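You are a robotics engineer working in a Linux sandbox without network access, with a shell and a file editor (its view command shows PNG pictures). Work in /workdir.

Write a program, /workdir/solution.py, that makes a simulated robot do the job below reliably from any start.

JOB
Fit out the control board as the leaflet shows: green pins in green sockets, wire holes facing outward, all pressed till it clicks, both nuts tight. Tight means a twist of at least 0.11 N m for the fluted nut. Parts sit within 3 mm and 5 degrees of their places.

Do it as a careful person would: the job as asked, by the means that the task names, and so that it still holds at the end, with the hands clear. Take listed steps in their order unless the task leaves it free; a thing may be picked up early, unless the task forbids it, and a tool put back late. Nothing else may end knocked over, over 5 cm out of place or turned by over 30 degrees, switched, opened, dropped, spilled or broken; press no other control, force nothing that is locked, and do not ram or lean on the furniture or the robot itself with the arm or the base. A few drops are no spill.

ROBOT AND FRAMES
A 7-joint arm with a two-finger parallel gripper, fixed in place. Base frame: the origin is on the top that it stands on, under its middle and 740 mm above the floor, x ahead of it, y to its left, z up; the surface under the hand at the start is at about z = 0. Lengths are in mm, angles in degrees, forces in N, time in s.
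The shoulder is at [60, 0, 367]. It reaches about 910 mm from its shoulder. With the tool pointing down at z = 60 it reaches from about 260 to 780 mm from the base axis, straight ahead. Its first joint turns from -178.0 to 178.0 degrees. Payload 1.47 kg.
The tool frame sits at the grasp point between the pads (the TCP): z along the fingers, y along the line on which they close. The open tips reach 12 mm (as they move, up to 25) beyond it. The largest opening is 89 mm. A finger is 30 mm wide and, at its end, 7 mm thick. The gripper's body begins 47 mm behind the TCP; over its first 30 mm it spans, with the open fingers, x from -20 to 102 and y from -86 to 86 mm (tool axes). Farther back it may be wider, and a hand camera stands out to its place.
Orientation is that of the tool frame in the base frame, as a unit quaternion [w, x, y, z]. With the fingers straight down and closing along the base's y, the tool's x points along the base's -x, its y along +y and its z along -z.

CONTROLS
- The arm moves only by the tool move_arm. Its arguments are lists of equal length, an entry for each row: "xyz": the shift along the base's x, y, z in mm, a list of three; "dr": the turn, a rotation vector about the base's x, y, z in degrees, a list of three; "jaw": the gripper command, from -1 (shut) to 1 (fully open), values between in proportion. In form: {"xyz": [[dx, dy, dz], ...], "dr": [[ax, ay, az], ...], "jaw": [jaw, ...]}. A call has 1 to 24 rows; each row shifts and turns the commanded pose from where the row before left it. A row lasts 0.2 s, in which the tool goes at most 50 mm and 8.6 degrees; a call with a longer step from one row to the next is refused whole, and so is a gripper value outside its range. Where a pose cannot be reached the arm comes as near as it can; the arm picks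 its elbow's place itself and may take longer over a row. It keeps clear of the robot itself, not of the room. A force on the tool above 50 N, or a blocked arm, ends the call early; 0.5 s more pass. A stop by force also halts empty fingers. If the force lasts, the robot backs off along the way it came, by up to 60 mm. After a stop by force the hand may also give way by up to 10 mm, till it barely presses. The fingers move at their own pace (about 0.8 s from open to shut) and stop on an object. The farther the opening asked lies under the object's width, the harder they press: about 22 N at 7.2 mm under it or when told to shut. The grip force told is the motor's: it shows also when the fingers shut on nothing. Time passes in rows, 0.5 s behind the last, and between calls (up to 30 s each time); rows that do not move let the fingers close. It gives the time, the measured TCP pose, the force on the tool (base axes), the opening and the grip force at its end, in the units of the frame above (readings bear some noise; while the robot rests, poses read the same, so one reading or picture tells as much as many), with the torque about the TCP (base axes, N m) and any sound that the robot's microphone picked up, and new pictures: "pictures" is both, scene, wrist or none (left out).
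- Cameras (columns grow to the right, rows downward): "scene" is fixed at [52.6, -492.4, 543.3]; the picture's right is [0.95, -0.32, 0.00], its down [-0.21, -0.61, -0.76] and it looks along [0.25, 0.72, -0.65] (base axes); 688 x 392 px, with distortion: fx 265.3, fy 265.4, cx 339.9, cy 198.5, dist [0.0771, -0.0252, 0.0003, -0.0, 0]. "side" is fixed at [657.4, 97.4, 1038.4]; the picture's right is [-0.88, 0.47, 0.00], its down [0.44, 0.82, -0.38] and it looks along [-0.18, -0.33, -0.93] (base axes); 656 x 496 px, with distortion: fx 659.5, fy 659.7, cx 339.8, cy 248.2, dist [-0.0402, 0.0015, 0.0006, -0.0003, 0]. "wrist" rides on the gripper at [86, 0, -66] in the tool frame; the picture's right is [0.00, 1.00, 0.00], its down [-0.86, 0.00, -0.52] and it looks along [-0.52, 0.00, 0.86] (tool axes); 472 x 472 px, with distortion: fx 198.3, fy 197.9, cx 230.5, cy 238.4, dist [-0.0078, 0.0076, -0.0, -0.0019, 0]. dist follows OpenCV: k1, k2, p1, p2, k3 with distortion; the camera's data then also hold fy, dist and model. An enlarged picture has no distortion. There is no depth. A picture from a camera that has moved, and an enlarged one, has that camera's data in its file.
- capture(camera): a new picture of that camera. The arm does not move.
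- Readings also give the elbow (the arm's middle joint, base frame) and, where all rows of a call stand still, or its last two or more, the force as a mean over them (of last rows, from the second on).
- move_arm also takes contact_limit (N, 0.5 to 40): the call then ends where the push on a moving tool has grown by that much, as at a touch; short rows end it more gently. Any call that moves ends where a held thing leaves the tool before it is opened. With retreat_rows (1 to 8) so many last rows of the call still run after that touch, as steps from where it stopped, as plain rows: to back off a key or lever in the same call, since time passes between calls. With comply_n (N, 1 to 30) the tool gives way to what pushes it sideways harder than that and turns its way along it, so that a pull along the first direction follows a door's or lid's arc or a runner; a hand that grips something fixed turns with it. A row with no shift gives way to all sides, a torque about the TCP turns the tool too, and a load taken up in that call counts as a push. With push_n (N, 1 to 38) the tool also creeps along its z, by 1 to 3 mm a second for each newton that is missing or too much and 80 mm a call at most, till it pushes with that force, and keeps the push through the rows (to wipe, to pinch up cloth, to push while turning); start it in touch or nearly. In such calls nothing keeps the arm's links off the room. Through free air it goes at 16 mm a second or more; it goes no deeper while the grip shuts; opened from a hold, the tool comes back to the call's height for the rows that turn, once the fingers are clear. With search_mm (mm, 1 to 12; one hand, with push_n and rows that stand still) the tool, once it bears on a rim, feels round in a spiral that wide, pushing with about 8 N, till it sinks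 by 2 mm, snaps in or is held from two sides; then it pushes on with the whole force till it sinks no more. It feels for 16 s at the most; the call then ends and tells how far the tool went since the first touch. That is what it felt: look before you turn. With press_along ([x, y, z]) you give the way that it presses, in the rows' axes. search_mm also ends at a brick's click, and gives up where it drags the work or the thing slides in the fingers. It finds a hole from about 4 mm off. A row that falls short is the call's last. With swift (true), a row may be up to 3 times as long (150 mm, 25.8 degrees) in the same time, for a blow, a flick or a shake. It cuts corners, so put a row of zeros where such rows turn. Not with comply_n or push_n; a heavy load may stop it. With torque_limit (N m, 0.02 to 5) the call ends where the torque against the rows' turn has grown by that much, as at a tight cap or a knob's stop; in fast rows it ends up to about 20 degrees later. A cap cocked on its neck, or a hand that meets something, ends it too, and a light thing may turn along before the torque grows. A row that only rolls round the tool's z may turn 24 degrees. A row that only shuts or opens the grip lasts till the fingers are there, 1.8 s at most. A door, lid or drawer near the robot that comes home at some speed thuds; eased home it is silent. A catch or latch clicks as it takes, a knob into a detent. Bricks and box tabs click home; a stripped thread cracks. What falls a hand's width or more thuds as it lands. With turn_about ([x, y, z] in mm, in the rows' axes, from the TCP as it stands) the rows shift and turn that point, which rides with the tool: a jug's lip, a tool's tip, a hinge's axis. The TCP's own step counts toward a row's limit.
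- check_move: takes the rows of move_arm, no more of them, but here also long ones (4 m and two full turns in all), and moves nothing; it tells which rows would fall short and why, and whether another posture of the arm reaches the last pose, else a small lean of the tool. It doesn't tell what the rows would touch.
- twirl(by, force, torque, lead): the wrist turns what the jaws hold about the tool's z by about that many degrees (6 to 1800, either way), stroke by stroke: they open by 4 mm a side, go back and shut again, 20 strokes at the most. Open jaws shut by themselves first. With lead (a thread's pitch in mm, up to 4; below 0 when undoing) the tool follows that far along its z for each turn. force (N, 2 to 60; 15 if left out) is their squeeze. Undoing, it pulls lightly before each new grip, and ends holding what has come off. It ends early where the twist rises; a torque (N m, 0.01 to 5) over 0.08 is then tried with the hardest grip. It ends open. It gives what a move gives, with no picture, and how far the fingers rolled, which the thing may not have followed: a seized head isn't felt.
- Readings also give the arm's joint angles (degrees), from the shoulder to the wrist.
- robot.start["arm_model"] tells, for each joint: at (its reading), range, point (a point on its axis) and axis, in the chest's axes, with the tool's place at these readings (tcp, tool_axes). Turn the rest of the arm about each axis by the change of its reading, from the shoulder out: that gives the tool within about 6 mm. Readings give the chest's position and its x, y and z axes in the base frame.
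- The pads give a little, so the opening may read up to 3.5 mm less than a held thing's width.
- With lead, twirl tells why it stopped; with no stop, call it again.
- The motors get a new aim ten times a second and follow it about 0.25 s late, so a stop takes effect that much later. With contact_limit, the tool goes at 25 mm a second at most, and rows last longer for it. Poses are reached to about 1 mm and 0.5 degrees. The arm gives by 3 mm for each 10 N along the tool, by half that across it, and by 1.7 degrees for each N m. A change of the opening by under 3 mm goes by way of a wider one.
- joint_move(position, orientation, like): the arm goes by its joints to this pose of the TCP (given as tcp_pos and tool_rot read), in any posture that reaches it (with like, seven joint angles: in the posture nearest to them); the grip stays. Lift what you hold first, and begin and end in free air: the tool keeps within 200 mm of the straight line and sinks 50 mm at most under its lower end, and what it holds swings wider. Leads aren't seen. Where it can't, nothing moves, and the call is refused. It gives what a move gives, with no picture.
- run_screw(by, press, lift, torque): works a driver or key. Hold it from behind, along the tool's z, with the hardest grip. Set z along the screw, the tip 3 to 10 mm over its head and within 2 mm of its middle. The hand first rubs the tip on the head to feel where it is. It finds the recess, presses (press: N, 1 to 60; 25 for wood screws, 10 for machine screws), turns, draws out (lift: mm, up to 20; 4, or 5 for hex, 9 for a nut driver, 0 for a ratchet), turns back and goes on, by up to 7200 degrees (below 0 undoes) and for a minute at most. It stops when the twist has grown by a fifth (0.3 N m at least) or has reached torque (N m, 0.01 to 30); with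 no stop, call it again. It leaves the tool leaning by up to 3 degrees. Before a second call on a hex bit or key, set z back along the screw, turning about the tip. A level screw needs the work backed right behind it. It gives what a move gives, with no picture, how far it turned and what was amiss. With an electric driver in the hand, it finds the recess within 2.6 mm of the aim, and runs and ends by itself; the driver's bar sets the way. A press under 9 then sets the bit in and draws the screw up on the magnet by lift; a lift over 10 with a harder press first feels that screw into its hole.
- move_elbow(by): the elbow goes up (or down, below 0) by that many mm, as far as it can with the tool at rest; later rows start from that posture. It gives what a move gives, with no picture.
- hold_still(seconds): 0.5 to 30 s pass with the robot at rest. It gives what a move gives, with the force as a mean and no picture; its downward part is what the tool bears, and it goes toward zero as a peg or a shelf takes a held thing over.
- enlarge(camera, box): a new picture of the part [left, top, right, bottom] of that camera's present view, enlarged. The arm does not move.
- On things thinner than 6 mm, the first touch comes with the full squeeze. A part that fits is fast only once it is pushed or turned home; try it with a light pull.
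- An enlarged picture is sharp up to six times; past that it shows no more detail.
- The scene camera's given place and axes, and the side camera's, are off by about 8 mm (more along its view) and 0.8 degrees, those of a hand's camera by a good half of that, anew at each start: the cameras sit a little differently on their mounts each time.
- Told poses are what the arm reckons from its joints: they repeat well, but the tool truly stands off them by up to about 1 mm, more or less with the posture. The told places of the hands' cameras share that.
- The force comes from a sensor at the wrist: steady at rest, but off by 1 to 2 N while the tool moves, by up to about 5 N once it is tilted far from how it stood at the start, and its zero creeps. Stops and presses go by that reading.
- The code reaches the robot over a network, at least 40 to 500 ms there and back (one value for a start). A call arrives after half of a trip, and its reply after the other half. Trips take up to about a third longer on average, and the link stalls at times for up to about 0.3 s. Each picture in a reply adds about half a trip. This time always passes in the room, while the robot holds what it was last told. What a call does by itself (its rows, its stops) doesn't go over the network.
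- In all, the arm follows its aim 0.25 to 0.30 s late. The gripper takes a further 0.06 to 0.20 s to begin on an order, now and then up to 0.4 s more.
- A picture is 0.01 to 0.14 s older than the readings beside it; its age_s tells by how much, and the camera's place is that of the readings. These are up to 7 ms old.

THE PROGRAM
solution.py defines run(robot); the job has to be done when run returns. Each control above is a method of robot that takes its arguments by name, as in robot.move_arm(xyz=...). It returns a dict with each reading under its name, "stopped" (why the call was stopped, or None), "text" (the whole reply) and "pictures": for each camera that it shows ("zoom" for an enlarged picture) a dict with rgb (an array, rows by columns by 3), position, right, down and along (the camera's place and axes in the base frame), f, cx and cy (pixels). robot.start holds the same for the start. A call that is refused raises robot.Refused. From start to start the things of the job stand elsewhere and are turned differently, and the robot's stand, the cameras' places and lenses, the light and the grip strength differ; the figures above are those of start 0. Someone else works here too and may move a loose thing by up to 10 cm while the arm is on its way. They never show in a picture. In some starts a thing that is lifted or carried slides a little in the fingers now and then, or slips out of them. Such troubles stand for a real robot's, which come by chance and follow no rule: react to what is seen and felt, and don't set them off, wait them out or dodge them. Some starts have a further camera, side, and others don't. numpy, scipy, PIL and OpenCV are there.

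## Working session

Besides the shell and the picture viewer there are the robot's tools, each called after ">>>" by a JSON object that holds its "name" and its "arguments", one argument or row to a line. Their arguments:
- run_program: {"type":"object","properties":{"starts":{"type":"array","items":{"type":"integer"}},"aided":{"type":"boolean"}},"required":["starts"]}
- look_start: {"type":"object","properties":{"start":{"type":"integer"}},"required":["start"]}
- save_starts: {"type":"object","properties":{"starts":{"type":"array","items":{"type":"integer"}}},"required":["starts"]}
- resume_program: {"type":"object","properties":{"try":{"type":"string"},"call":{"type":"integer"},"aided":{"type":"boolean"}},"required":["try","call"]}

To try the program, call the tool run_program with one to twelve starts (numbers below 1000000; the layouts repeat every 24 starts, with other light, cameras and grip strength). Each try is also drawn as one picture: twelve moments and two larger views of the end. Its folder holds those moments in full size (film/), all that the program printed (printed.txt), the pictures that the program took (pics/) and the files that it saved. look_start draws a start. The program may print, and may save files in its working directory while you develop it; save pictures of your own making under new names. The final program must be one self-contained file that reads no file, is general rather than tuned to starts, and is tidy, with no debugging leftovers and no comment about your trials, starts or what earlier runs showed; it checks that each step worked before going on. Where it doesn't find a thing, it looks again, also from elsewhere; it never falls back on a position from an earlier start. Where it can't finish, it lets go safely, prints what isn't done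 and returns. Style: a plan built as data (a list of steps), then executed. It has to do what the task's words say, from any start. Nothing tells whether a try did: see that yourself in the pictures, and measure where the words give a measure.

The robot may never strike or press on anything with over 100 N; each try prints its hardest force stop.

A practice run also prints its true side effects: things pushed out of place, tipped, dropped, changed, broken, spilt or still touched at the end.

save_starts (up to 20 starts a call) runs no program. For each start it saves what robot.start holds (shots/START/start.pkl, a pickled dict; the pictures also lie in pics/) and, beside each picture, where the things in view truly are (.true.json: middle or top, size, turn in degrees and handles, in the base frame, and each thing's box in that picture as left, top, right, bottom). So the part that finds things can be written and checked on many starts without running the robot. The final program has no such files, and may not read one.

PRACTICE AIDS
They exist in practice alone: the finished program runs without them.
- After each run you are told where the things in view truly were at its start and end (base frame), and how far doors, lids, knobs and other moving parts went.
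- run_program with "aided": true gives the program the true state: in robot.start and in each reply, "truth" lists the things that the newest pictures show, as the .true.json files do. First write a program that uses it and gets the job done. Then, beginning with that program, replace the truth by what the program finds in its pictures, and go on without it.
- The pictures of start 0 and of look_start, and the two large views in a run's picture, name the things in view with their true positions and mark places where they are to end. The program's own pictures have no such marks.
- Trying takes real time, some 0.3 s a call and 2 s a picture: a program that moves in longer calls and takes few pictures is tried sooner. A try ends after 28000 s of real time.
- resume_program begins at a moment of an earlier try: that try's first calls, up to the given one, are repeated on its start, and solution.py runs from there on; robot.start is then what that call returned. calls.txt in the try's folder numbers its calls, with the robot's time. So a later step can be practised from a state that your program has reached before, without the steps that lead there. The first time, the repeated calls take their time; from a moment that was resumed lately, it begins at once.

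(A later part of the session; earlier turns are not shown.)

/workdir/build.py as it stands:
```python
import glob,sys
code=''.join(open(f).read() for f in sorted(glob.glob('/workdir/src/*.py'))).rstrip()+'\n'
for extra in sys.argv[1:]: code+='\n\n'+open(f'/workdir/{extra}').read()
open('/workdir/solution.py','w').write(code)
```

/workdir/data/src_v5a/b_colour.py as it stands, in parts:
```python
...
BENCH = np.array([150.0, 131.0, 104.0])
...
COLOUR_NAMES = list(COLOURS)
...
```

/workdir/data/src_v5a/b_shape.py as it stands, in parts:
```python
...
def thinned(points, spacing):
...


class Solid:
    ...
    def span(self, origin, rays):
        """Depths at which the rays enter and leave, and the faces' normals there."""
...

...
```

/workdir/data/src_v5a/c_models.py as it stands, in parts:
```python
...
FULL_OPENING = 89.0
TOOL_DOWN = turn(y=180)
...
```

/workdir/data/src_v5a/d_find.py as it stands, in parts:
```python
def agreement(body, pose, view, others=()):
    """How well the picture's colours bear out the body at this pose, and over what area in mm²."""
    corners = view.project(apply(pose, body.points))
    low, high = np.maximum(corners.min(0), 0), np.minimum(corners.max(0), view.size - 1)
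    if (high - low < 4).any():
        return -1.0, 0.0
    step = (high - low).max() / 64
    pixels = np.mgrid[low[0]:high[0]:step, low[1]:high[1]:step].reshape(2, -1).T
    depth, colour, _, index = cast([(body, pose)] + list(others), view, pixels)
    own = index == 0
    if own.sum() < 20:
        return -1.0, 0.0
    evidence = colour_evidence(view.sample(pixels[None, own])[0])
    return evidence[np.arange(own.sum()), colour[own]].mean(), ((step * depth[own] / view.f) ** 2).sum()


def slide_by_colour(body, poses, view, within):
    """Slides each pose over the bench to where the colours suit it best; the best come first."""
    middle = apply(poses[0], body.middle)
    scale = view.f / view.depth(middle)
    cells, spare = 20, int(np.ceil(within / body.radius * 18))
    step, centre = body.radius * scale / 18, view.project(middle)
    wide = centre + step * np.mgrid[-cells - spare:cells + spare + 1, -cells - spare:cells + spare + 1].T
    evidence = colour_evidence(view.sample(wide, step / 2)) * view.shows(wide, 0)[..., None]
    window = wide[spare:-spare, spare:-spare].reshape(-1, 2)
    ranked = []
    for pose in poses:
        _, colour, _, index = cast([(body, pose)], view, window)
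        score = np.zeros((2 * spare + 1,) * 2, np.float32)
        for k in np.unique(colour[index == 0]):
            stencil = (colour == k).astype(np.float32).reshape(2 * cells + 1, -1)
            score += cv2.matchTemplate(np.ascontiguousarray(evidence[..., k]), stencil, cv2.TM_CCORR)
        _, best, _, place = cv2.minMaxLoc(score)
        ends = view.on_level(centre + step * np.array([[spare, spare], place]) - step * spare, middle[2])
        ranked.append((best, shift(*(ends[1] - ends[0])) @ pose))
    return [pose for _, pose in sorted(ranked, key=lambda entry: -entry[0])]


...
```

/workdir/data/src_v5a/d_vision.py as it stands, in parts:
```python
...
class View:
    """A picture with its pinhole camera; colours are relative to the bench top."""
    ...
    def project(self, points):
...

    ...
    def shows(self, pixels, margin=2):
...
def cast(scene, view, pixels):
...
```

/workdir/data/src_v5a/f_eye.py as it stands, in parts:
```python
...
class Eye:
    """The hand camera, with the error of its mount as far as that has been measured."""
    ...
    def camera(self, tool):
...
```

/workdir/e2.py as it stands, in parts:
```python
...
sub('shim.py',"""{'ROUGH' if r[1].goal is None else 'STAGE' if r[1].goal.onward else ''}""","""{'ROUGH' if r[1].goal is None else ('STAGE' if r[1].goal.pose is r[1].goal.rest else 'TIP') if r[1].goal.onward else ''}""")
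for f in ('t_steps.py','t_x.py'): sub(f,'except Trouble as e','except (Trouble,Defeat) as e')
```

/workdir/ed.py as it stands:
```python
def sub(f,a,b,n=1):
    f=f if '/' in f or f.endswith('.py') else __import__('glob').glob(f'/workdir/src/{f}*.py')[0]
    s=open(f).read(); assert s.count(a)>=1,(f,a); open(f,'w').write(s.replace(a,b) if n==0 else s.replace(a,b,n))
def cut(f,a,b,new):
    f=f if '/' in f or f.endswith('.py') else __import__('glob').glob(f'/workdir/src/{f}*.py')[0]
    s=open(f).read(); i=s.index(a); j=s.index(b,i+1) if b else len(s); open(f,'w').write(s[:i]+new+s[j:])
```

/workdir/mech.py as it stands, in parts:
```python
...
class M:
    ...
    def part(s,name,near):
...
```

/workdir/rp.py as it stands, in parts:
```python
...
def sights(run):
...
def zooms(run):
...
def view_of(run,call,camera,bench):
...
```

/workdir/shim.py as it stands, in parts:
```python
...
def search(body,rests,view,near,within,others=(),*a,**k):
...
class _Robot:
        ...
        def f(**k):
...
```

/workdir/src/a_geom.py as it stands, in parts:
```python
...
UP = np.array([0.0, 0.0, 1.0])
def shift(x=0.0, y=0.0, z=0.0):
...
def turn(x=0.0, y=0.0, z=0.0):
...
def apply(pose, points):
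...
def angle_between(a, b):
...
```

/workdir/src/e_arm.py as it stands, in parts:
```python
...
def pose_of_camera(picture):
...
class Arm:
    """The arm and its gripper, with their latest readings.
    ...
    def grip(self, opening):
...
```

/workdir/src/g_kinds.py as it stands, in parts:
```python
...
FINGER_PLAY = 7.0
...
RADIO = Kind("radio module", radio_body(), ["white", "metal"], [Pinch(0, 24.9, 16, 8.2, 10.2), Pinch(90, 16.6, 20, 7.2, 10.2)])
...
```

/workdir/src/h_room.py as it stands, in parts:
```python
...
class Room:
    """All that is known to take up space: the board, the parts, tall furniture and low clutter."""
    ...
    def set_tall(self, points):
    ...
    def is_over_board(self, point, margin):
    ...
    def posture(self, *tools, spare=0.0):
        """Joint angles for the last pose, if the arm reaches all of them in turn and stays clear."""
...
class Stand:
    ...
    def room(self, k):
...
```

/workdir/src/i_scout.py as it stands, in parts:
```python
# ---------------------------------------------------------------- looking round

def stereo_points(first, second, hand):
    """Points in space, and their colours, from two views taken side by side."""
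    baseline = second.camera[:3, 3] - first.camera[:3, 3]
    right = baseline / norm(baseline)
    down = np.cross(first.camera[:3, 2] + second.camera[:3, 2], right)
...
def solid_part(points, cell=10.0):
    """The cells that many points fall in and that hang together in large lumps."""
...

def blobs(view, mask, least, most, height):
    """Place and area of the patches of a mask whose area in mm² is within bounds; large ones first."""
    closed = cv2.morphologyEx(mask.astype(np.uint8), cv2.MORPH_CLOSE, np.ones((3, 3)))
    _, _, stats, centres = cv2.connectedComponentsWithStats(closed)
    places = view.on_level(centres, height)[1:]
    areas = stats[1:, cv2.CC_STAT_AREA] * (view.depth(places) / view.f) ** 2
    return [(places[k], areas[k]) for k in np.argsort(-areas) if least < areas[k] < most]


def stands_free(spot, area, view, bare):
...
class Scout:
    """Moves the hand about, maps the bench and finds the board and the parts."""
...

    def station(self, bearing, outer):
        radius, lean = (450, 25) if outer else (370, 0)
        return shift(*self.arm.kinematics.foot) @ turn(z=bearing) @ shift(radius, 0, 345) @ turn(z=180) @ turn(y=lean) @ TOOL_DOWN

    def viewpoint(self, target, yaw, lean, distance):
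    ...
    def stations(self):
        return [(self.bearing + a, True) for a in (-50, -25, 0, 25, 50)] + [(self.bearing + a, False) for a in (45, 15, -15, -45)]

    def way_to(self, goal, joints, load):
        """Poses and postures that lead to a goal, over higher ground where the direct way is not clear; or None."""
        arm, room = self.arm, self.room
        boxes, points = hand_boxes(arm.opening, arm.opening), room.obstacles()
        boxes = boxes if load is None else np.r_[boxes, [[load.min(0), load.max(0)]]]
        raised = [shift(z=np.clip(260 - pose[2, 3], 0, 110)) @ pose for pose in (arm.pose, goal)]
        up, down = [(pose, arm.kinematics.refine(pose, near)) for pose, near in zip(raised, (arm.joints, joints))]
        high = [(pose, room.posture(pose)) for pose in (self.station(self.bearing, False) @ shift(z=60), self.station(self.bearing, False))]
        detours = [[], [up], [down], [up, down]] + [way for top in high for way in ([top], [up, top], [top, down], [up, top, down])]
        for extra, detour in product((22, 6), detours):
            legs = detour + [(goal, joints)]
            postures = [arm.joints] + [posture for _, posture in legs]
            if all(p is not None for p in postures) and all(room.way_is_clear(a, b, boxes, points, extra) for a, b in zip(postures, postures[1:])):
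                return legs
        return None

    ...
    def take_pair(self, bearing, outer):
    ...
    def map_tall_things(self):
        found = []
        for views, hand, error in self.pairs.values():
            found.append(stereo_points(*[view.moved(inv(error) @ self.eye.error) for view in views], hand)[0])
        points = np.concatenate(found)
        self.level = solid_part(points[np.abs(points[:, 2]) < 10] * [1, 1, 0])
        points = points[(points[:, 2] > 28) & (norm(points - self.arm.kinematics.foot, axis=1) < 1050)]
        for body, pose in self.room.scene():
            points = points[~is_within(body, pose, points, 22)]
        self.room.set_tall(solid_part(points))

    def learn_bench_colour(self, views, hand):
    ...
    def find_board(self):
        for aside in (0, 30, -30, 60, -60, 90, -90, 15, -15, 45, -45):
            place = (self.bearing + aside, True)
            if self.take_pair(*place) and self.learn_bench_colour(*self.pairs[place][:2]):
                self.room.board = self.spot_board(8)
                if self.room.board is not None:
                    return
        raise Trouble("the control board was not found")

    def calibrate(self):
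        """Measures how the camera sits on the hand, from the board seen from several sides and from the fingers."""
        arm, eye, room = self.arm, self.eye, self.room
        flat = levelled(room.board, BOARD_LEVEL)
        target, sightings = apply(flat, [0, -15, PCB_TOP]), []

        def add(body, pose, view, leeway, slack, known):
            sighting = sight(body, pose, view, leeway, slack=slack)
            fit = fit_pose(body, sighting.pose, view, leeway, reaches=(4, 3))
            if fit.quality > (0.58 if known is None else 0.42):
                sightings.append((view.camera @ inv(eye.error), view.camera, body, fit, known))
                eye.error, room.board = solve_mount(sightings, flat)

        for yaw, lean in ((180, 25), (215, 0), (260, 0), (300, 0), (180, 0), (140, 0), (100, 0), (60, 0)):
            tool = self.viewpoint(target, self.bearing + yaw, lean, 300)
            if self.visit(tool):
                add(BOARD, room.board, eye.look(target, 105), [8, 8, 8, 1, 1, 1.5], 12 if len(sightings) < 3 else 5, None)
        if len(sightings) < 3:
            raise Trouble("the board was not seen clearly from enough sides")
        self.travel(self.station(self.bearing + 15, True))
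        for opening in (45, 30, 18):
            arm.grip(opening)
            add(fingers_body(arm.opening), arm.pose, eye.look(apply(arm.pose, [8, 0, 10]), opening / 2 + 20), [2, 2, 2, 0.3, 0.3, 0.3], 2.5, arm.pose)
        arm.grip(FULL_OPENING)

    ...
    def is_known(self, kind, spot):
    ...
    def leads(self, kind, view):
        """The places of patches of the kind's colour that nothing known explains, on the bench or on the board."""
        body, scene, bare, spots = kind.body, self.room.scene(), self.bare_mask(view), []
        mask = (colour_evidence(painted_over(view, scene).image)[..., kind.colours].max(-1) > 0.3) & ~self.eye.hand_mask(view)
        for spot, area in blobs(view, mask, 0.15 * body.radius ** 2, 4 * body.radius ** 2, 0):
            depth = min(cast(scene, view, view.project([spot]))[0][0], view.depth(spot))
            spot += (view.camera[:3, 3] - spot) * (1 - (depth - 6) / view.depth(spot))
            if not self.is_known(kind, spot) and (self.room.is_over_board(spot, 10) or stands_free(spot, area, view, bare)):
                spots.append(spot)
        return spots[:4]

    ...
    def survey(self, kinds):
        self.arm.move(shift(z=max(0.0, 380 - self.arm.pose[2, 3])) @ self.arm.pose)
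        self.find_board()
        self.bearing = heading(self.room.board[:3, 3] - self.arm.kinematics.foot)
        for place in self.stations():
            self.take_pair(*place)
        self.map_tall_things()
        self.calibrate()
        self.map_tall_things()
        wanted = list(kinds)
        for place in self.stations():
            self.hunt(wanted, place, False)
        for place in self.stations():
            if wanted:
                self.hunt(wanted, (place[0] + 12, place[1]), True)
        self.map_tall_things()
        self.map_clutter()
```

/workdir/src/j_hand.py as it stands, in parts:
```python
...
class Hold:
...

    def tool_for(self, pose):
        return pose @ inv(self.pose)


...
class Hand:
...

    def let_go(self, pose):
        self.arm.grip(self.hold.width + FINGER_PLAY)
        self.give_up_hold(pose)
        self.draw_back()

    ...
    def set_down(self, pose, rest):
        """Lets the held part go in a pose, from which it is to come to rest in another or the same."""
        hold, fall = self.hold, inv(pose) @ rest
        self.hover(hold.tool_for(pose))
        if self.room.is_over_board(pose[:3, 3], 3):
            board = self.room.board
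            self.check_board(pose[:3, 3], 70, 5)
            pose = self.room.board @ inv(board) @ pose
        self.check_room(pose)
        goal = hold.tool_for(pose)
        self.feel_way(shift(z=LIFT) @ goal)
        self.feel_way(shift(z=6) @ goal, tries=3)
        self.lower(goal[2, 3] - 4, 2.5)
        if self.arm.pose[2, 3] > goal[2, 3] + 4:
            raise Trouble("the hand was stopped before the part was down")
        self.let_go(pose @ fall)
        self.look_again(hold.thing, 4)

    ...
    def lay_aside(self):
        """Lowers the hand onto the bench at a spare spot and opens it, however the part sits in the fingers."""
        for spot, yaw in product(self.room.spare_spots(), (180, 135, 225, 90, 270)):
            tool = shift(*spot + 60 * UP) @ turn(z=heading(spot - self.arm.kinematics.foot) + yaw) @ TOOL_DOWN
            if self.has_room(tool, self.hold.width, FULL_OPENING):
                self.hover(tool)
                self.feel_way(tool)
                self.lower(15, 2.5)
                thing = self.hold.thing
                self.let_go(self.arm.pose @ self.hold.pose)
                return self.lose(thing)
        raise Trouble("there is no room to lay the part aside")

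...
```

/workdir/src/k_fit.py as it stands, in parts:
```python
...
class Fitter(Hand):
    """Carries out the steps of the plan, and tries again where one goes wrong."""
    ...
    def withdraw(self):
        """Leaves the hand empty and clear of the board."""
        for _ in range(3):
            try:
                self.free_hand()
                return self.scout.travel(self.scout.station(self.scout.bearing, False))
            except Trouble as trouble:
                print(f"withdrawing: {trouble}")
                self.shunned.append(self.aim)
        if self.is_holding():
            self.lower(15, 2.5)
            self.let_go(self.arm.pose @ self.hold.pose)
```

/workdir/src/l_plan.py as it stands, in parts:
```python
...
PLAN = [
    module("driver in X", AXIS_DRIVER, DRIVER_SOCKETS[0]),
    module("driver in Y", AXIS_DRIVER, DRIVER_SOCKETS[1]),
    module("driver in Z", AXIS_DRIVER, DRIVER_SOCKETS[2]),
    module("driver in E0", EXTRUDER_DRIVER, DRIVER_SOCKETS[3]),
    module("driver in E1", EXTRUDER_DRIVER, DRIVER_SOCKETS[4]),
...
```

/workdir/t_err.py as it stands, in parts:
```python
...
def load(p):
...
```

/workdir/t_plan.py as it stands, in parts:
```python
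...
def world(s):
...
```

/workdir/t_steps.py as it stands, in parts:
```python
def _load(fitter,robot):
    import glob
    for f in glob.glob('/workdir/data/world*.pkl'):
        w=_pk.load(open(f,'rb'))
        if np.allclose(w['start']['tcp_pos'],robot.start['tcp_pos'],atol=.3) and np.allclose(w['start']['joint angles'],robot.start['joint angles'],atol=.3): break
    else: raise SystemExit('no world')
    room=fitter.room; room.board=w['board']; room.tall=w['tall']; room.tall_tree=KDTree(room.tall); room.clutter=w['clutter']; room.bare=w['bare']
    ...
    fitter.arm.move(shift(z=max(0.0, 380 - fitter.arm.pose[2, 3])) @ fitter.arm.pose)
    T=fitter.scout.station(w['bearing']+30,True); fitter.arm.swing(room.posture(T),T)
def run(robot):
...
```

View /workdir/m.png

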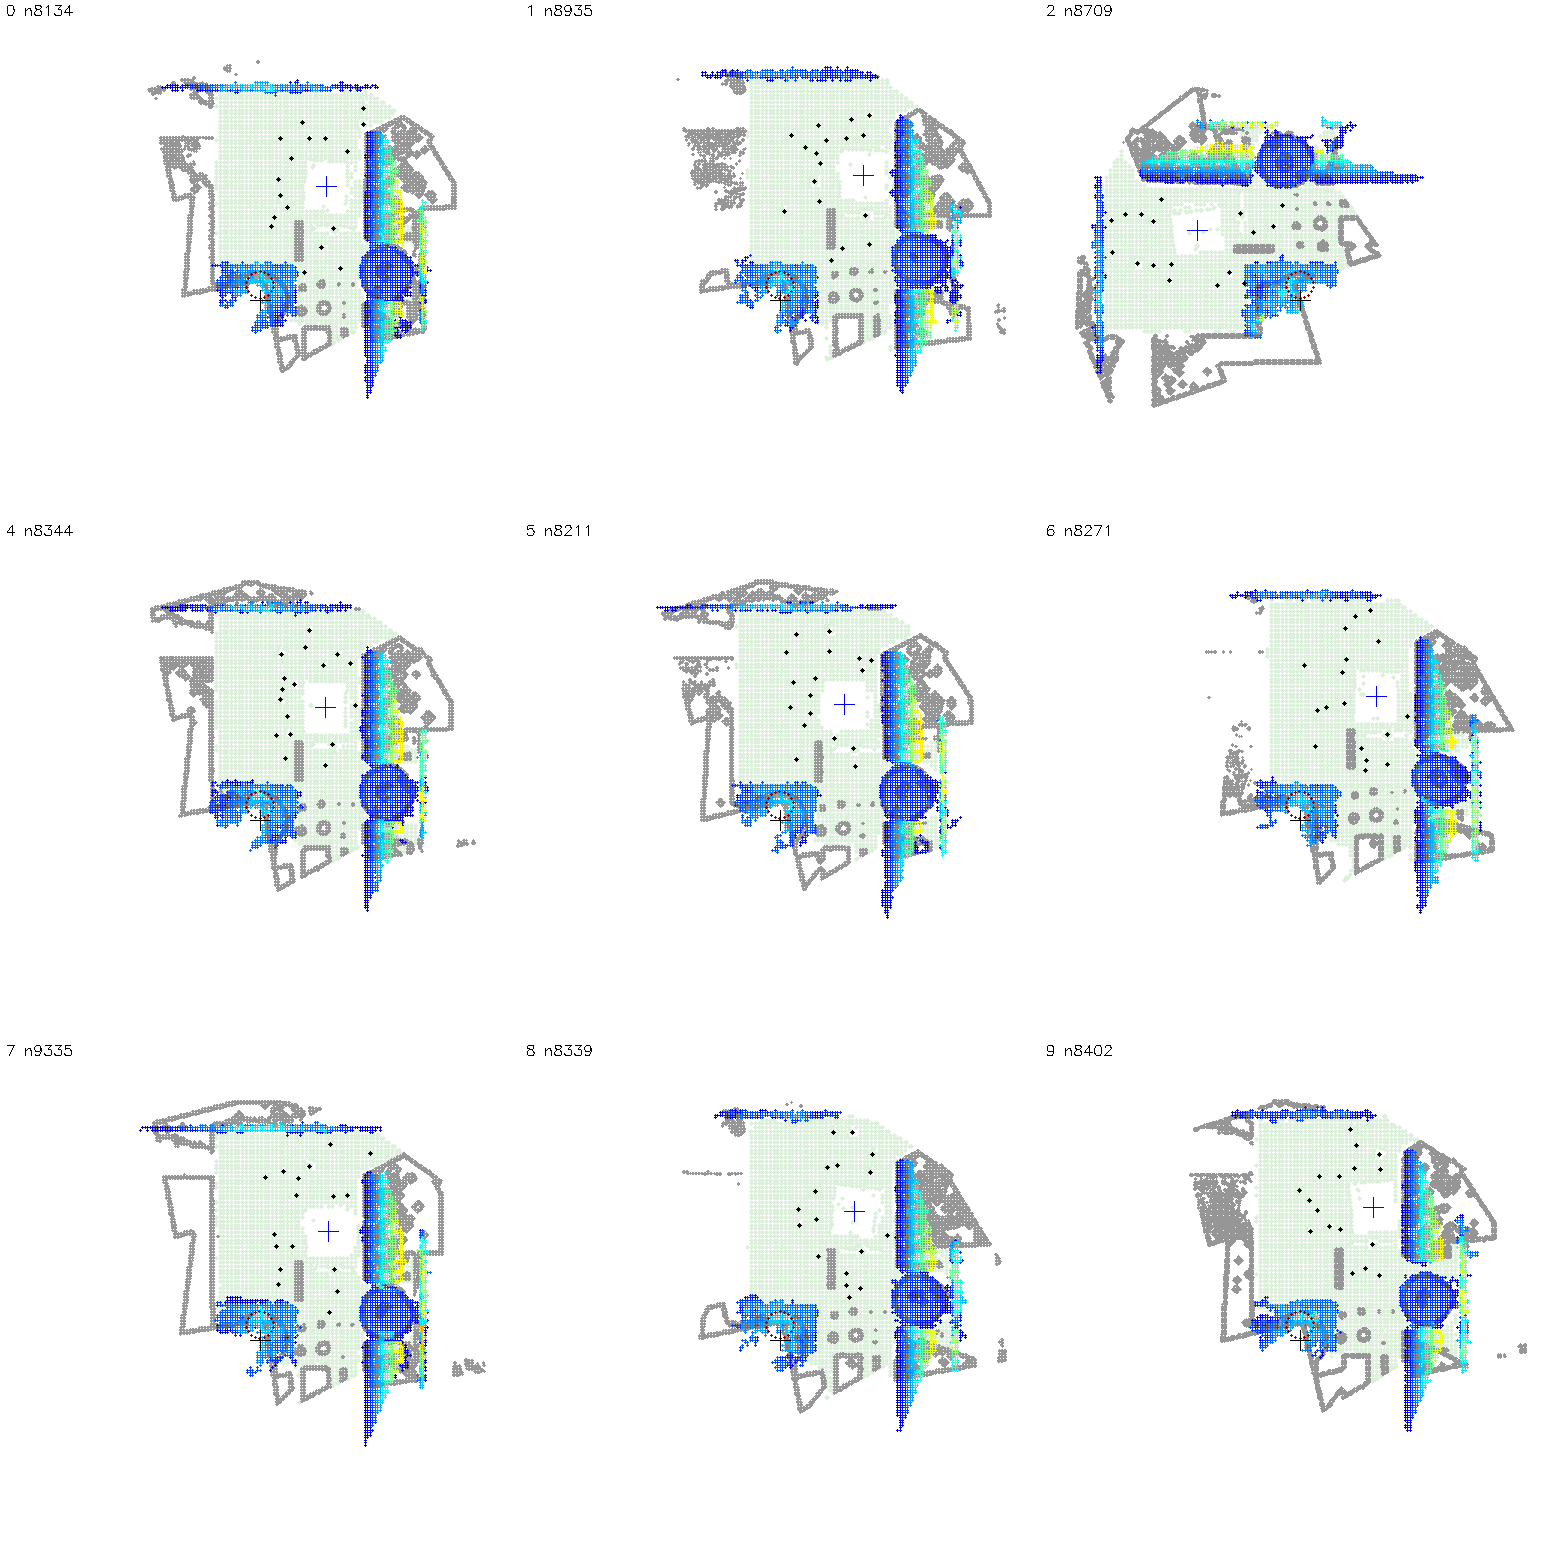

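View /workdir/m.jpg

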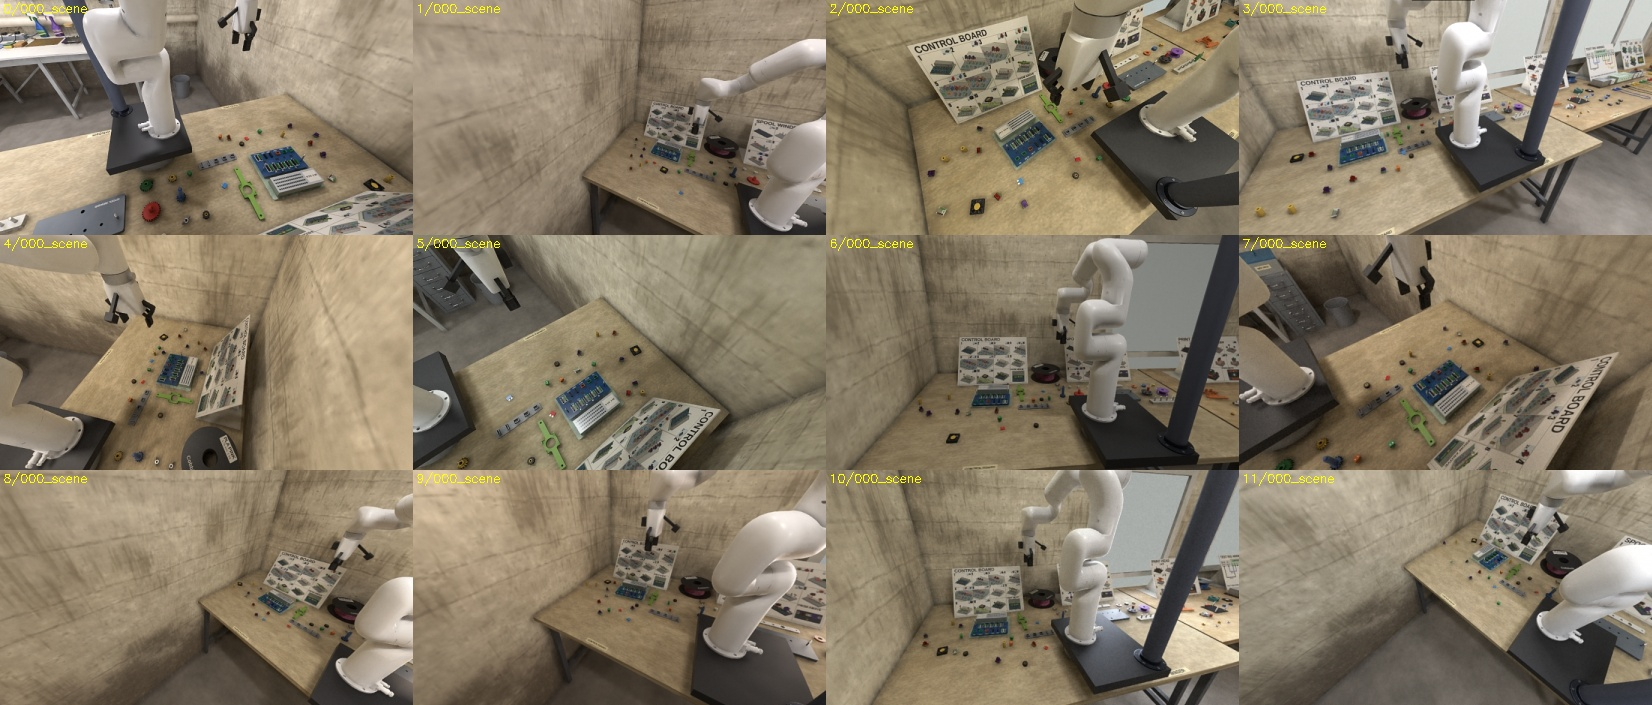

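```bash
cd /workdir && cat > e3.py <<'E'
from ed import *
sub('i_scout','''def blobs(''','''def unseen_walls(points, views):
    """What reaches up to the rim of all pictures is taken to go on upward."""
    above = points + 50 * UP
    feet = points[~np.any([view.shows(view.project(above)) for view in views], axis=0)]
    walls = (feet[:, None] + np.arange(0, 700, 10)[:, None] * UP).reshape(-1, 3)
    return thinned(walls[walls[:, 2] < 700], 18)


def blobs(''')
sub('i_scout','''        self.room.set_tall(solid_part(points))
''','''        points = solid_part(points)
        far = points[norm((points - self.arm.kinematics.foot)[:, :2], axis=1) > 350]
        self.room.set_tall(np.r_[points, unseen_walls(far, [views[0] for views, _, _ in self.pairs.values()])])
''')
sub('i_scout','''            if not self.is_known(kind, spot) and (self.room.is_over_board(spot, 10) or stands_free(spot, area, view, bare)):
''','''            on_bench = (norm(self.room.bare - spot, axis=1) < 70).any() and stands_free(spot, area, view, bare)
            if (on_bench or self.room.is_over_board(spot, 10)) and not self.is_known(kind, spot):
''')
sub('d_find','''def agreement(''','''def shows_own_colour(colour, normal):
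    """White and metal take on the colour of what is round them, unless they face upward."""
    return (normal[:, 2] > 0.6) | ~np.isin(colour, [COLOUR_NAMES.index("white"), COLOUR_NAMES.index("metal")])


def agreement(''')
sub('d_find','''    depth, colour, _, index = cast([(body, pose)] + list(others), view, pixels)
    own = index == 0
''','''    depth, colour, normal, index = cast([(body, pose)] + list(others), view, pixels)
    own = (index == 0) & shows_own_colour(colour, normal)
''')
sub('d_find','''        _, colour, _, index = cast([(body, pose)], view, window)
        score = np.zeros((2 * spare + 1,) * 2, np.float32)
        for k in np.unique(colour[index == 0]):
            stencil = (colour == k).astype(np.float32).reshape(2 * cells + 1, -1)
''','''        _, colour, normal, index = cast([(body, pose)], view, window)
        own, score = (index == 0) & shows_own_colour(colour, normal), np.zeros((2 * spare + 1,) * 2, np.float32)
        for k in np.unique(colour[own]):
            stencil = (own & (colour == k)).astype(np.float32).reshape(2 * cells + 1, -1)
''')
sub('j_hand','''    def let_go(self, pose):
        self.arm.grip(self.hold.width + FINGER_PLAY)
''','''    def let_go(self, pose, opening=0.0):
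        self.arm.grip(max(opening, self.hold.width + FINGER_PLAY))
''')
sub('j_hand','''        self.let_go(pose @ fall)
''','''        self.let_go(pose @ fall, hold.span() + 4)
''')
sub('j_hand','''        self.let_go(self.arm.pose @ self.hold.pose)
                return''','''        self.let_go(self.arm.pose @ self.hold.pose, FULL_OPENING / 2)
                return''')
sub('j_hand','''    def tool_for(self, pose):''','''    def span(self):
        """The opening that clears the whole part."""
        return 2 * np.abs(apply(self.pose, self.body.points)[:, 1]).max()

    def tool_for(self, pose):''')
E
python3 e3.py; cp -r data data_bak_tmp 2>/dev/null; rm -rf data_bak_tmp; mkdir -p data/old_worlds; cp -n data/world*.pkl data/old_worlds/
cat > t_walls.py <<'E'
exec(open('/workdir/rp.py').read())
class R: pass
for s in range(12):
    w=pickle.load(open(f'data/old_worlds/world{s}.pkl','rb')); r=R(); r.start=pickle.load(open(f'shots/{s}/start.pkl','rb'))
    arm=Arm(r); eye=Eye(r,arm); room=Room(arm.kinematics); sc=Scout(arm,eye,room); sc.bearing=w['bearing']
    views=[View(eye.lens,eye.camera(sc.station(b-3.5,o)),BENCH) for b,o in sc.stations()]
    t=w['tall']; far=t[norm((t-arm.kinematics.foot)[:,:2],axis=1)>350]; add=unseen_walls(far,views); print(s,len(t),len(add))
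    w['tall']=np.r_[t,add]; pickle.dump(w,open(f'data/world{s}.pkl','wb'))
E
python3 t_walls.py; python3 t_map.py 0 2 4 6 7 11
cat > t_b.py <<'E'
exec(open('/workdir/rp.py').read())
run='026_start4'; L=sights(run); ims=[]
for call,near in ((51,[516,9,11]),(55,[516,9,11]),(81,[507,10,6]),(24,[757,-197,6])):
    S=[x for x in L if x['call']==call]
    if S: v=view_of(run,call,S[0]['camera'],S[0]['bench'])
    else:
        p=zooms(run)[call][:-5]; pic=json.load(open(p+'.json')); v=view_of(run,call,pose_of_camera(pic)@pickle.load(open('data/world4.pkl','rb'))['error'],L[0]['bench'])
    s=search(RADIO.body,RADIO.rests,v,np.array(near,float),13); print(call,apply(s.pose,RADIO.body.middle),angle_between(s.pose[:3,2],UP),s[1:])
E
python3 t_b.py
```

```text
0 8134 5050
1 8935 6193
2 8709 5154
3 8636 5303
4 8344 3792
5 8211 5195
6 8271 5541
7 9335 4904
8 8339 4689
9 8402 4633
10 9045 5426
11 8957 4259
51 [514.88   9.39  11.62] 69.65539612810171 (np.float64(0.68502970692891), np.float32(0.25570768), np.float64(141.32348396959648))
55 [515.24   9.51  11.29] 69.7488043006453 (np.float64(0.6701396488874456), np.float32(0.5245261), np.float64(134.65962130075422))
81 [514.17   9.85  11.83] 69.60025116445402 (np.float64(0.6919562068385231), np.float32(0.21606958), np.float64(141.8728844569201))
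24 [ 759.23 -197.54    7.22] 0.08686550657758477 (np.float64(0.8452346865619065), np.float32(0.57686293), np.float64(385.52437994534165))
```

View /workdir/m.png

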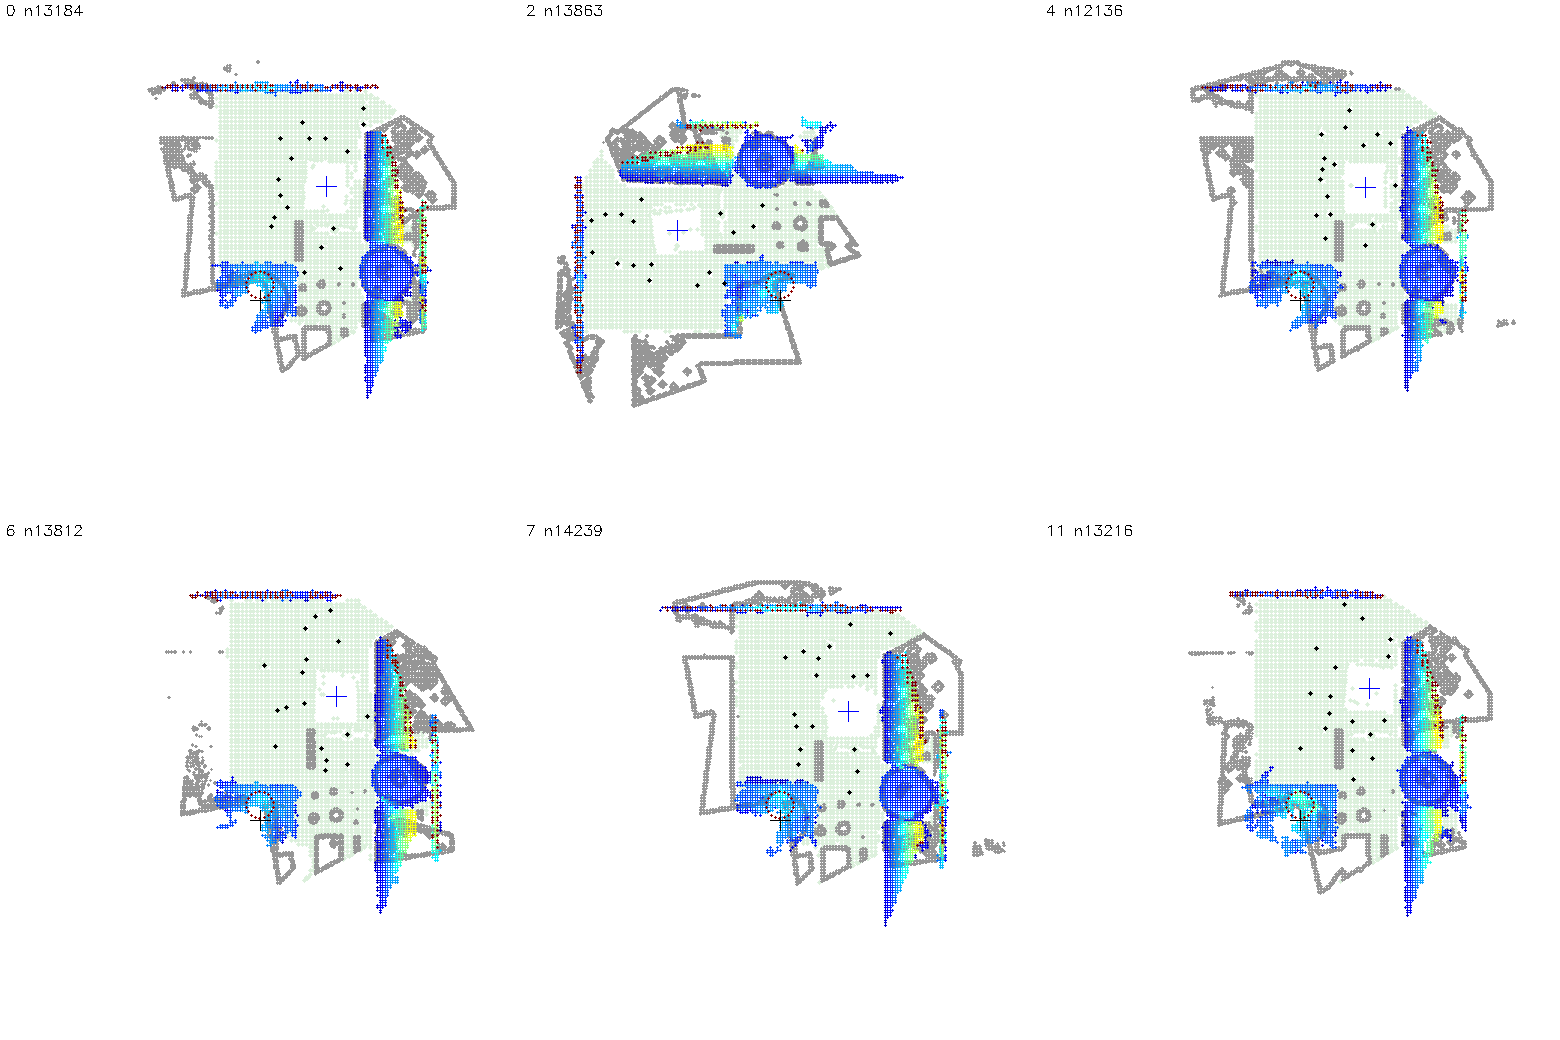

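```bash
cd /workdir && cat > e4.py <<'E'
from ed import *
sub('i_scout','''    def station(self, bearing, outer):
        radius, lean = (450, 25) if outer else (370, 0)
        return shift(*self.arm.kinematics.foot) @ turn(z=bearing) @ shift(radius, 0, 345) @ turn(z=180) @ turn(y=lean) @ TOOL_DOWN
''','''    def station(self, bearing, lean):
        place = shift(*self.arm.kinematics.foot) @ turn(z=bearing) @ shift(450 if lean else 370, 0, 345)
        return place @ turn(z=180) @ turn(y=lean) @ TOOL_DOWN
''')
sub('i_scout','''[(self.bearing + a, True) for a in (-50, -25, 0, 25, 50)] + [(self.bearing + a, False) for a in (45, 15, -15, -45)]''','''[(self.bearing + a, OUTWARD) for a in (-50, -25, 0, 25, 50)] + [(self.bearing + a, DOWNWARD) for a in (45, 15, -15, -45)]''')
sub('i_scout','self.station(self.bearing, False)','self.station(self.bearing, DOWNWARD)',0)
sub('i_scout','(self.bearing + aside, True)','(self.bearing + aside, OUTWARD)')
sub('i_scout','self.bearing + 15, True','self.bearing + 15, OUTWARD')
sub('i_scout','outer','lean',0)
sub('k_fit','self.scout.bearing, False','self.scout.bearing, DOWNWARD')
sub('i_scout','''looking round

''','''looking round

DOWNWARD, OUTWARD, FAR_OUT = 0, 25, 45


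''')
sub('i_scout','''        for place in self.stations():
            self.take_pair(*place)
''','''        for place in [(self.bearing + a, FAR_OUT) for a in (35, 0, -35)] + self.stations():
            self.take_pair(*place)
''')
sub('t_steps.py',"+30,True)","+30,OUTWARD)")
E
python3 e4.py; grep -n "lean" src/i_scout.py | cut -c1-170; cat > t_b.py <<'E'
exec(open('/workdir/t_rough.py').read().split("if __name__")[0])
room=world(4)
class A: pass
a=A(); a.kinematics=room.kinematics; a.pose=np.eye(4); sc=Scout(a,None,room)
for b in (1,-34,-69,-75): print(b,room.posture(sc.station(b,45)))
E
python3 t_b.py; cat t_plan.py
```

```text
76:    def station(self, bearing, lean):
77:        place = shift(*self.arm.kinematics.foot) @ turn(z=bearing) @ shift(450 if lean else 370, 0, 345)
78:        return place @ turn(z=180) @ turn(y=lean) @ TOOL_DOWN
80:    def viewpoint(self, target, yaw, lean, distance):
81:        tool = turn(z=yaw) @ turn(y=lean) @ TOOL_DOWN
127:    def take_pair(self, bearing, lean):
128:        views = [self.eye.whole_view() for aside in (-3.5, 3.5) if self.visit(self.station(bearing + aside, lean))]
130:            self.pairs[bearing, lean] = views, self.eye.hand_mask(views[1]), self.eye.error
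183:        for yaw, lean in ((180, 25), (215, 0), (260, 0), (300, 0), (180, 0), (140, 0), (100, 0), (60, 0)):
184:            tool = self.viewpoint(target, self.bearing + yaw, lean, 300)
195:    def station_view(self, bearing, lean):
197:        if not self.visit(self.station(bearing, lean)):
199:        return self.eye.enlarge(self.eye.width * np.array([0.5, 0.29 if lean else 0.38]), self.eye.width / 4)
247:        for lean, yaw in product((15, 35), (180, 220, 140, 260, 100)):
248:            if self.visit(self.viewpoint(place, bearing + yaw, lean, distance)):
303:            for bearing, lean in sorted(self.stations(), key=lambda place: norm(self.station(*place)[:2, 3] - near[:2])):
304:                yield self.station_view(bearing + aside, lean)
1 [  0.97 -24.48   0.05 159.96  -0.02  -0.48   0.05]
-34 [-34.03 -24.48   0.05 159.96  -0.02  -0.48   0.05]
-69 [-69.03 -24.48   0.05 159.96  -0.02  -0.48   0.05]
-75 [-75.03 -24.48   0.05 159.96  -0.02  -0.48   0.05]
from dev import *
import sys,time,os
ONLY=os.environ.get('ONLY','')
globals().update(load('a_geom','b_colour','b_shape','c_models','d_vision','d_find','e_arm','f_eye','g_kinds','h_room','i_scout','j_hand','k_fit','l_plan'))
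def world(s):
    w=pickle.load(open(f'data/world{s}.pkl','rb')); room=Room(Kinematics(w['start'])); room.board=w['board']; room.tall=w['tall']; room.tall_tree=KDTree(room.tall); room.clutter=w['clutter']; room.bare=w['bare']
    room.loose=[Thing(globals()[n],p) for n,p in w['loose']]
    for t in room.loose:
        if t.kind is SPACER: room.clutter=room.clutter[norm((room.clutter-t.middle())[:,:2],axis=1)>40]
    return room
def lean(T): return angle_between(T[:3,2],-UP)
def simulate(room,thing,seat):
    out=''
    for n in range(4):
        t=time.time(); c=None
        for least in (thing.kind.firm,.6*thing.kind.firm):
            c=c or Planner(room,thing,seat,least,()).first_carry()
        if c is None: return out+'NONE(%.0f,%.0f %.0fs)'%(*thing.middle()[:2],time.time()-t)
        out+='%s%.0f/%.0f w%.0f a%.0f%s '%('>' if n else '',lean(thing.pose@c.tool),lean(c.goal.pose@c.tool),c.width,c.cost*10,('P' if c.goal.pose[2,3]>35 and c.goal.onward else '')+(' %.0fs'%(time.time()-t) if time.time()-t>1.5 else ''))
        thing.pose=c.goal.pose
        if c.goal.onward is None: break
    return out
if __name__=='__main__':
  for s in map(int,sys.argv[1:]):
    room=world(s); L=[]
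    for st in PLAN:
        kind,seat=st.kind,st.seat
        thing=min([t for t in room.loose if t.kind is kind],key=lambda t:abs(norm(t.middle()-room.kinematics.foot)-500))
        L.append(kind.name[:2].upper()+kind.name.split()[-1][:1]+' '+simulate(room,thing,st.seat) if ONLY in kind.name else ''); room.loose.remove(thing); room.fitted.append(st)
    print(s,'|'.join(filter(None,L)),flush=True)
```

```bash
cd /workdir && (python3 t_plan.py 0 1 2 3 4 5 > o1.txt & python3 t_plan.py 6 7 8 9 10 11 > o2.txt; wait; cat o1.txt o2.txt | sed 's/ a[0-9]*//g; s/ w[0-9]*//g')
```

```text
0 AXd 0/0 |AXd 0/0 |AXd 0/0 |EXd 0/0 |EXd 0/0 |GRb 0/0 |GRb 30/30 |ORb 15/15 |BLf 0/0P >60/30 |REf 0/0P >60/30 |RAm 0/0 |SPs 0/0 |SPs 30/30 |FAb 0/0 |FLn 0/0 |FLn 0/0 |FAf NONE(701,-413 1s)
1 AXd 0/0 |AXd 0/0 |AXd 15/15 |EXd 0/0 |EXd 0/0 |GRb 0/0 |GRb 0/0 |ORb 0/0 |BLf 0/0P >60/30 |REf 0/0P >60/30 |RAm 15/15 |SPs 0/0 |SPs 0/0 |FAb 0/0 |FLn 0/0 |FLn 15/15 >0/0 |FAf 0/0 
2 AXd 0/0 |AXd 0/0 |AXd 30/30 |EXd 0/0 |EXd 0/0 |GRb 15/15 |GRb 30/30 |ORb 0/0 |BLf 0/0P >60/30 |REf 50/50P >60/30 |RAm 45/45 >0/0 |SPs 0/0 |SPs 15/15 |FAb 0/0 |FLn 0/0 |FLn 0/0 |FAf 0/0 
3 AXd 0/0 |AXd 0/0 |AXd 0/0 |EXd 0/0 |EXd 0/0 |GRb 0/0 |GRb 0/0 |ORb 0/0 |BLf NONE(286,-142 1s)|REf 0/0P >60/30 |RAm 0/0 |SPs 0/0 |SPs 0/0 |FAb 0/0 |FLn 0/0 |FLn 15/15 >0/0 |FAf 0/0 
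4 AXd 0/0 |AXd 15/15 |AXd 0/0 |EXd 0/0 |EXd 0/0 |GRb 0/0 |GRb 0/0 |ORb 15/15 |BLf 0/0P >60/30 |REf 0/0P >60/30 |RAm 15/15 >0/0 |SPs 0/0 |SPs 0/0 |FAb 0/0 |FLn 0/0 |FLn 0/0 |FAf 0/0 
5 AXd 0/0 |AXd 0/0 |AXd 0/0 |EXd 0/0 |EXd 0/0 |GRb 0/0 |GRb 0/0 |ORb 0/0 |BLf 10/10P >60/30 |REf 0/0P >60/30 |RAm 0/0 |SPs 0/0 |SPs 0/0 |FAb 0/0 |FLn 0/0 |FLn 0/0 |FAf 15/15 
6 AXd 0/0 |AXd 15/15 |AXd 30/30 |EXd 0/0 |EXd 0/0 |GRb 0/0 |GRb 0/0 |ORb 0/0 |BLf 0/0P >60/30 |REf 0/0P >60/30 |RAm 0/0 |SPs 15/15 |SPs 30/30 >0/0 |FAb 0/0 |FLn 0/0 |FLn 15/15 >0/0 |FAf 0/0 
7 AXd 0/0 |AXd 30/30 |AXd NONE(746,-443 1s)|EXd 0/0 |EXd 0/0 |GRb 0/0 |GRb 0/0 |ORb 0/0 |BLf 0/0P >60/30 |REf 10/10P >60/30 |RAm 0/0 |SPs 0/0 |SPs 0/0 |FAb 0/0 |FLn 0/0 |FLn 30/30 >0/0 |FAf 0/0 
8 AXd 0/0 |AXd 0/0 |AXd 0/0 |EXd 0/0 |EXd 0/0 |GRb 0/0 |GRb 0/0 |ORb 0/0 |BLf 0/0P >60/30 |REf 0/0P >60/30 |RAm 0/0 |SPs 15/15 |SPs 30/30 |FAb 0/0 |FLn 0/0 |FLn 0/0 |FAf 45/45 >0/0 
9 AXd 0/0 |AXd 0/0 |AXd 0/0 |EXd 0/0 |EXd 0/0 |GRb 0/0 |GRb 0/0 |ORb 0/0 |BLf 0/0P >60/30 |REf 0/0P >60/30 |RAm 0/0 |SPs 15/15 |SPs 30/30 |FAb 0/0 |FLn 0/0 |FLn 0/0 |FAf 15/15 
10 AXd 0/0 |AXd 0/0 |AXd 15/15 |EXd 0/0 |EXd 30/30 |GRb 0/0 |GRb 0/0 |ORb 0/0 |BLf 0/0P >60/30 |REf 50/50P >60/30 |RAm 0/0 |SPs 0/0 |SPs 0/0 |FAb 0/0 |FLn 0/0 |FLn 15/15 >0/0 |FAf 0/0 
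11 AXd 0/0 |AXd 0/0 |AXd 30/30 |EXd 0/0 |EXd 0/0 |GRb 0/0 |GRb 15/15 |ORb 0/0 |BLf 0/0P >60/30 |REf 10/10P >60/30 |RAm 0/0 |SPs 0/0 |SPs 15/15 |FAb 0/0 |FLn 0/0 |FLn 0/0 |FAf 15/15 
```

```bash
cd /workdir && cat > t_sv.py <<'E'
def run(robot):
    t=_tm.time(); f=Fitter(_Robot(robot)); f.scout.survey([s.kind for s in PLAN]); print(len(f.room.loose),'parts; real %.0f'%(_tm.time()-t))
E
python3 build.py shim.py t_sv.py
```

```text
(no output)
```

>>> {"name": "run_program", "arguments": {
  "starts": [0,7],
  "aided": true
}}

```text
start 0: the program ran to its end; ended at 161 s after 181 calls; force stops 0; side effects: none; picture: runs/027_start0/film.png
truly, at the start (base frame, mm): control board middle [455.0, -267.0, 31.0], turned 176.0 degrees; tall spacer middle [569.0, -123.0, 16.0], turned 70.0 degrees; tall spacer middle [766.0, -412.0, 16.0], turned -148.0 degrees; fan bracket middle [285.0, -295.0, 7.0], turned -92.0 degrees; axis driver middle [648.0, -263.0, 11.0], turned 144.0 degrees; axis driver middle [646.0, -83.0, 11.0], turned 150.0 degrees; axis driver middle [710.0, -171.0, 11.0], turned 11.0 degrees; extruder driver middle [649.0, -199.0, 11.0], turned -46.0 degrees; extruder driver middle [329.0, -57.0, 11.0], turned -19.0 degrees; radio module middle [593.0, -348.0, 7.0], turned 104.0 degrees; terminal block middle [112.0, -177.0, 12.0], turned -62.0 degrees; terminal block middle [482.0, -72.0, 12.0], turned 101.0 degrees; terminal block middle [292.0, -45.0, 12.0], turned -133.0 degrees; flat fuse middle [217.0, -253.0, 3.0], turned -57.0 degrees; flat fuse middle [410.0, -84.0, 3.0], turned -171.0 degrees; fluted nut middle [126.0, -321.0, 6.0], turned -53.0 degrees
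truly, at the end (base frame, mm): control board middle [455.0, -267.0, 31.0], turned 176.0 degrees; tall spacer middle [569.0, -123.0, 16.0], turned 70.0 degrees; tall spacer middle [766.0, -412.0, 16.0], turned -148.0 degrees; fan bracket middle [285.0, -295.0, 7.0], turned -92.0 degrees; axis driver middle [648.0, -263.0, 11.0], turned 144.0 degrees; axis driver middle [646.0, -83.0, 11.0], turned 150.0 degrees; axis driver middle [710.0, -171.0, 11.0], turned 11.0 degrees; extruder driver middle [649.0, -199.0, 11.0], turned -46.0 degrees; extruder driver middle [329.0, -57.0, 11.0], turned -19.0 degrees; radio module middle [593.0, -348.0, 7.0], turned 104.0 degrees; terminal block middle [112.0, -177.0, 12.0], turned -62.0 degrees; terminal block middle [482.0, -72.0, 12.0], turned 101.0 degrees; terminal block middle [292.0, -45.0, 12.0], turned -133.0 degrees; flat fuse middle [217.0, -253.0, 3.0], turned -57.0 degrees; flat fuse middle [410.0, -84.0, 3.0], turned -171.0 degrees; fluted nut middle [126.0, -321.0, 6.0], turned -53.0 degrees
17 parts; real 140

start 7: the program ran to its end; ended at 145 s after 184 calls; force stops 0; side effects: none; picture: runs/027_start7/film.png
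truly, at the start (base frame, mm): control board middle [436.0, -273.0, 31.0], turned -180.0 degrees; tall spacer middle [579.0, -349.0, 16.0], turned -8.0 degrees; tall spacer middle [425.0, -55.0, 16.0], turned -5.0 degrees; fan bracket middle [285.0, -295.0, 7.0], turned -92.0 degrees; axis driver middle [785.0, -280.0, 11.0], turned 22.0 degrees; axis driver middle [749.0, -443.0, 11.0], turned 107.0 degrees; axis driver middle [651.0, -20.0, 11.0], turned 139.0 degrees; extruder driver middle [576.0, -295.0, 11.0], turned 52.0 degrees; extruder driver middle [649.0, -155.0, 11.0], turned 70.0 degrees; radio module middle [677.0, -93.0, 7.0], turned 150.0 degrees; terminal block middle [375.0, -128.0, 12.0], turned 26.0 degrees; terminal block middle [195.0, -308.0, 12.0], turned 177.0 degrees; terminal block middle [111.0, -277.0, 12.0], turned -161.0 degrees; flat fuse middle [579.0, -135.0, 3.0], turned 106.0 degrees; flat fuse middle [292.0, -87.0, 3.0], turned -45.0 degrees; fluted nut middle [375.0, -64.0, 6.0], turned -121.0 degrees
truly, at the end (base frame, mm): control board middle [436.0, -273.0, 31.0], turned -180.0 degrees; tall spacer middle [579.0, -349.0, 16.0], turned -8.0 degrees; tall spacer middle [425.0, -55.0, 16.0], turned -5.0 degrees; fan bracket middle [285.0, -295.0, 7.0], turned -92.0 degrees; axis driver middle [785.0, -280.0, 11.0], turned 22.0 degrees; axis driver middle [749.0, -443.0, 11.0], turned 107.0 degrees; axis driver middle [651.0, -20.0, 11.0], turned 139.0 degrees; extruder driver middle [576.0, -295.0, 11.0], turned 52.0 degrees; extruder driver middle [649.0, -155.0, 11.0], turned 70.0 degrees; radio module middle [677.0, -93.0, 7.0], turned 150.0 degrees; terminal block middle [375.0, -128.0, 12.0], turned 26.0 degrees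; terminal block middle [195.0, -308.0, 12.0], turned 177.0 degrees; terminal block middle [111.0, -277.0, 12.0], turned -161.0 degrees; flat fuse middle [579.0, -135.0, 3.0], turned 106.0 degrees; flat fuse middle [292.0, -87.0, 3.0], turned -45.0 degrees; fluted nut middle [375.0, -64.0, 6.0], turned -121.0 degrees
17 parts; real 133
```

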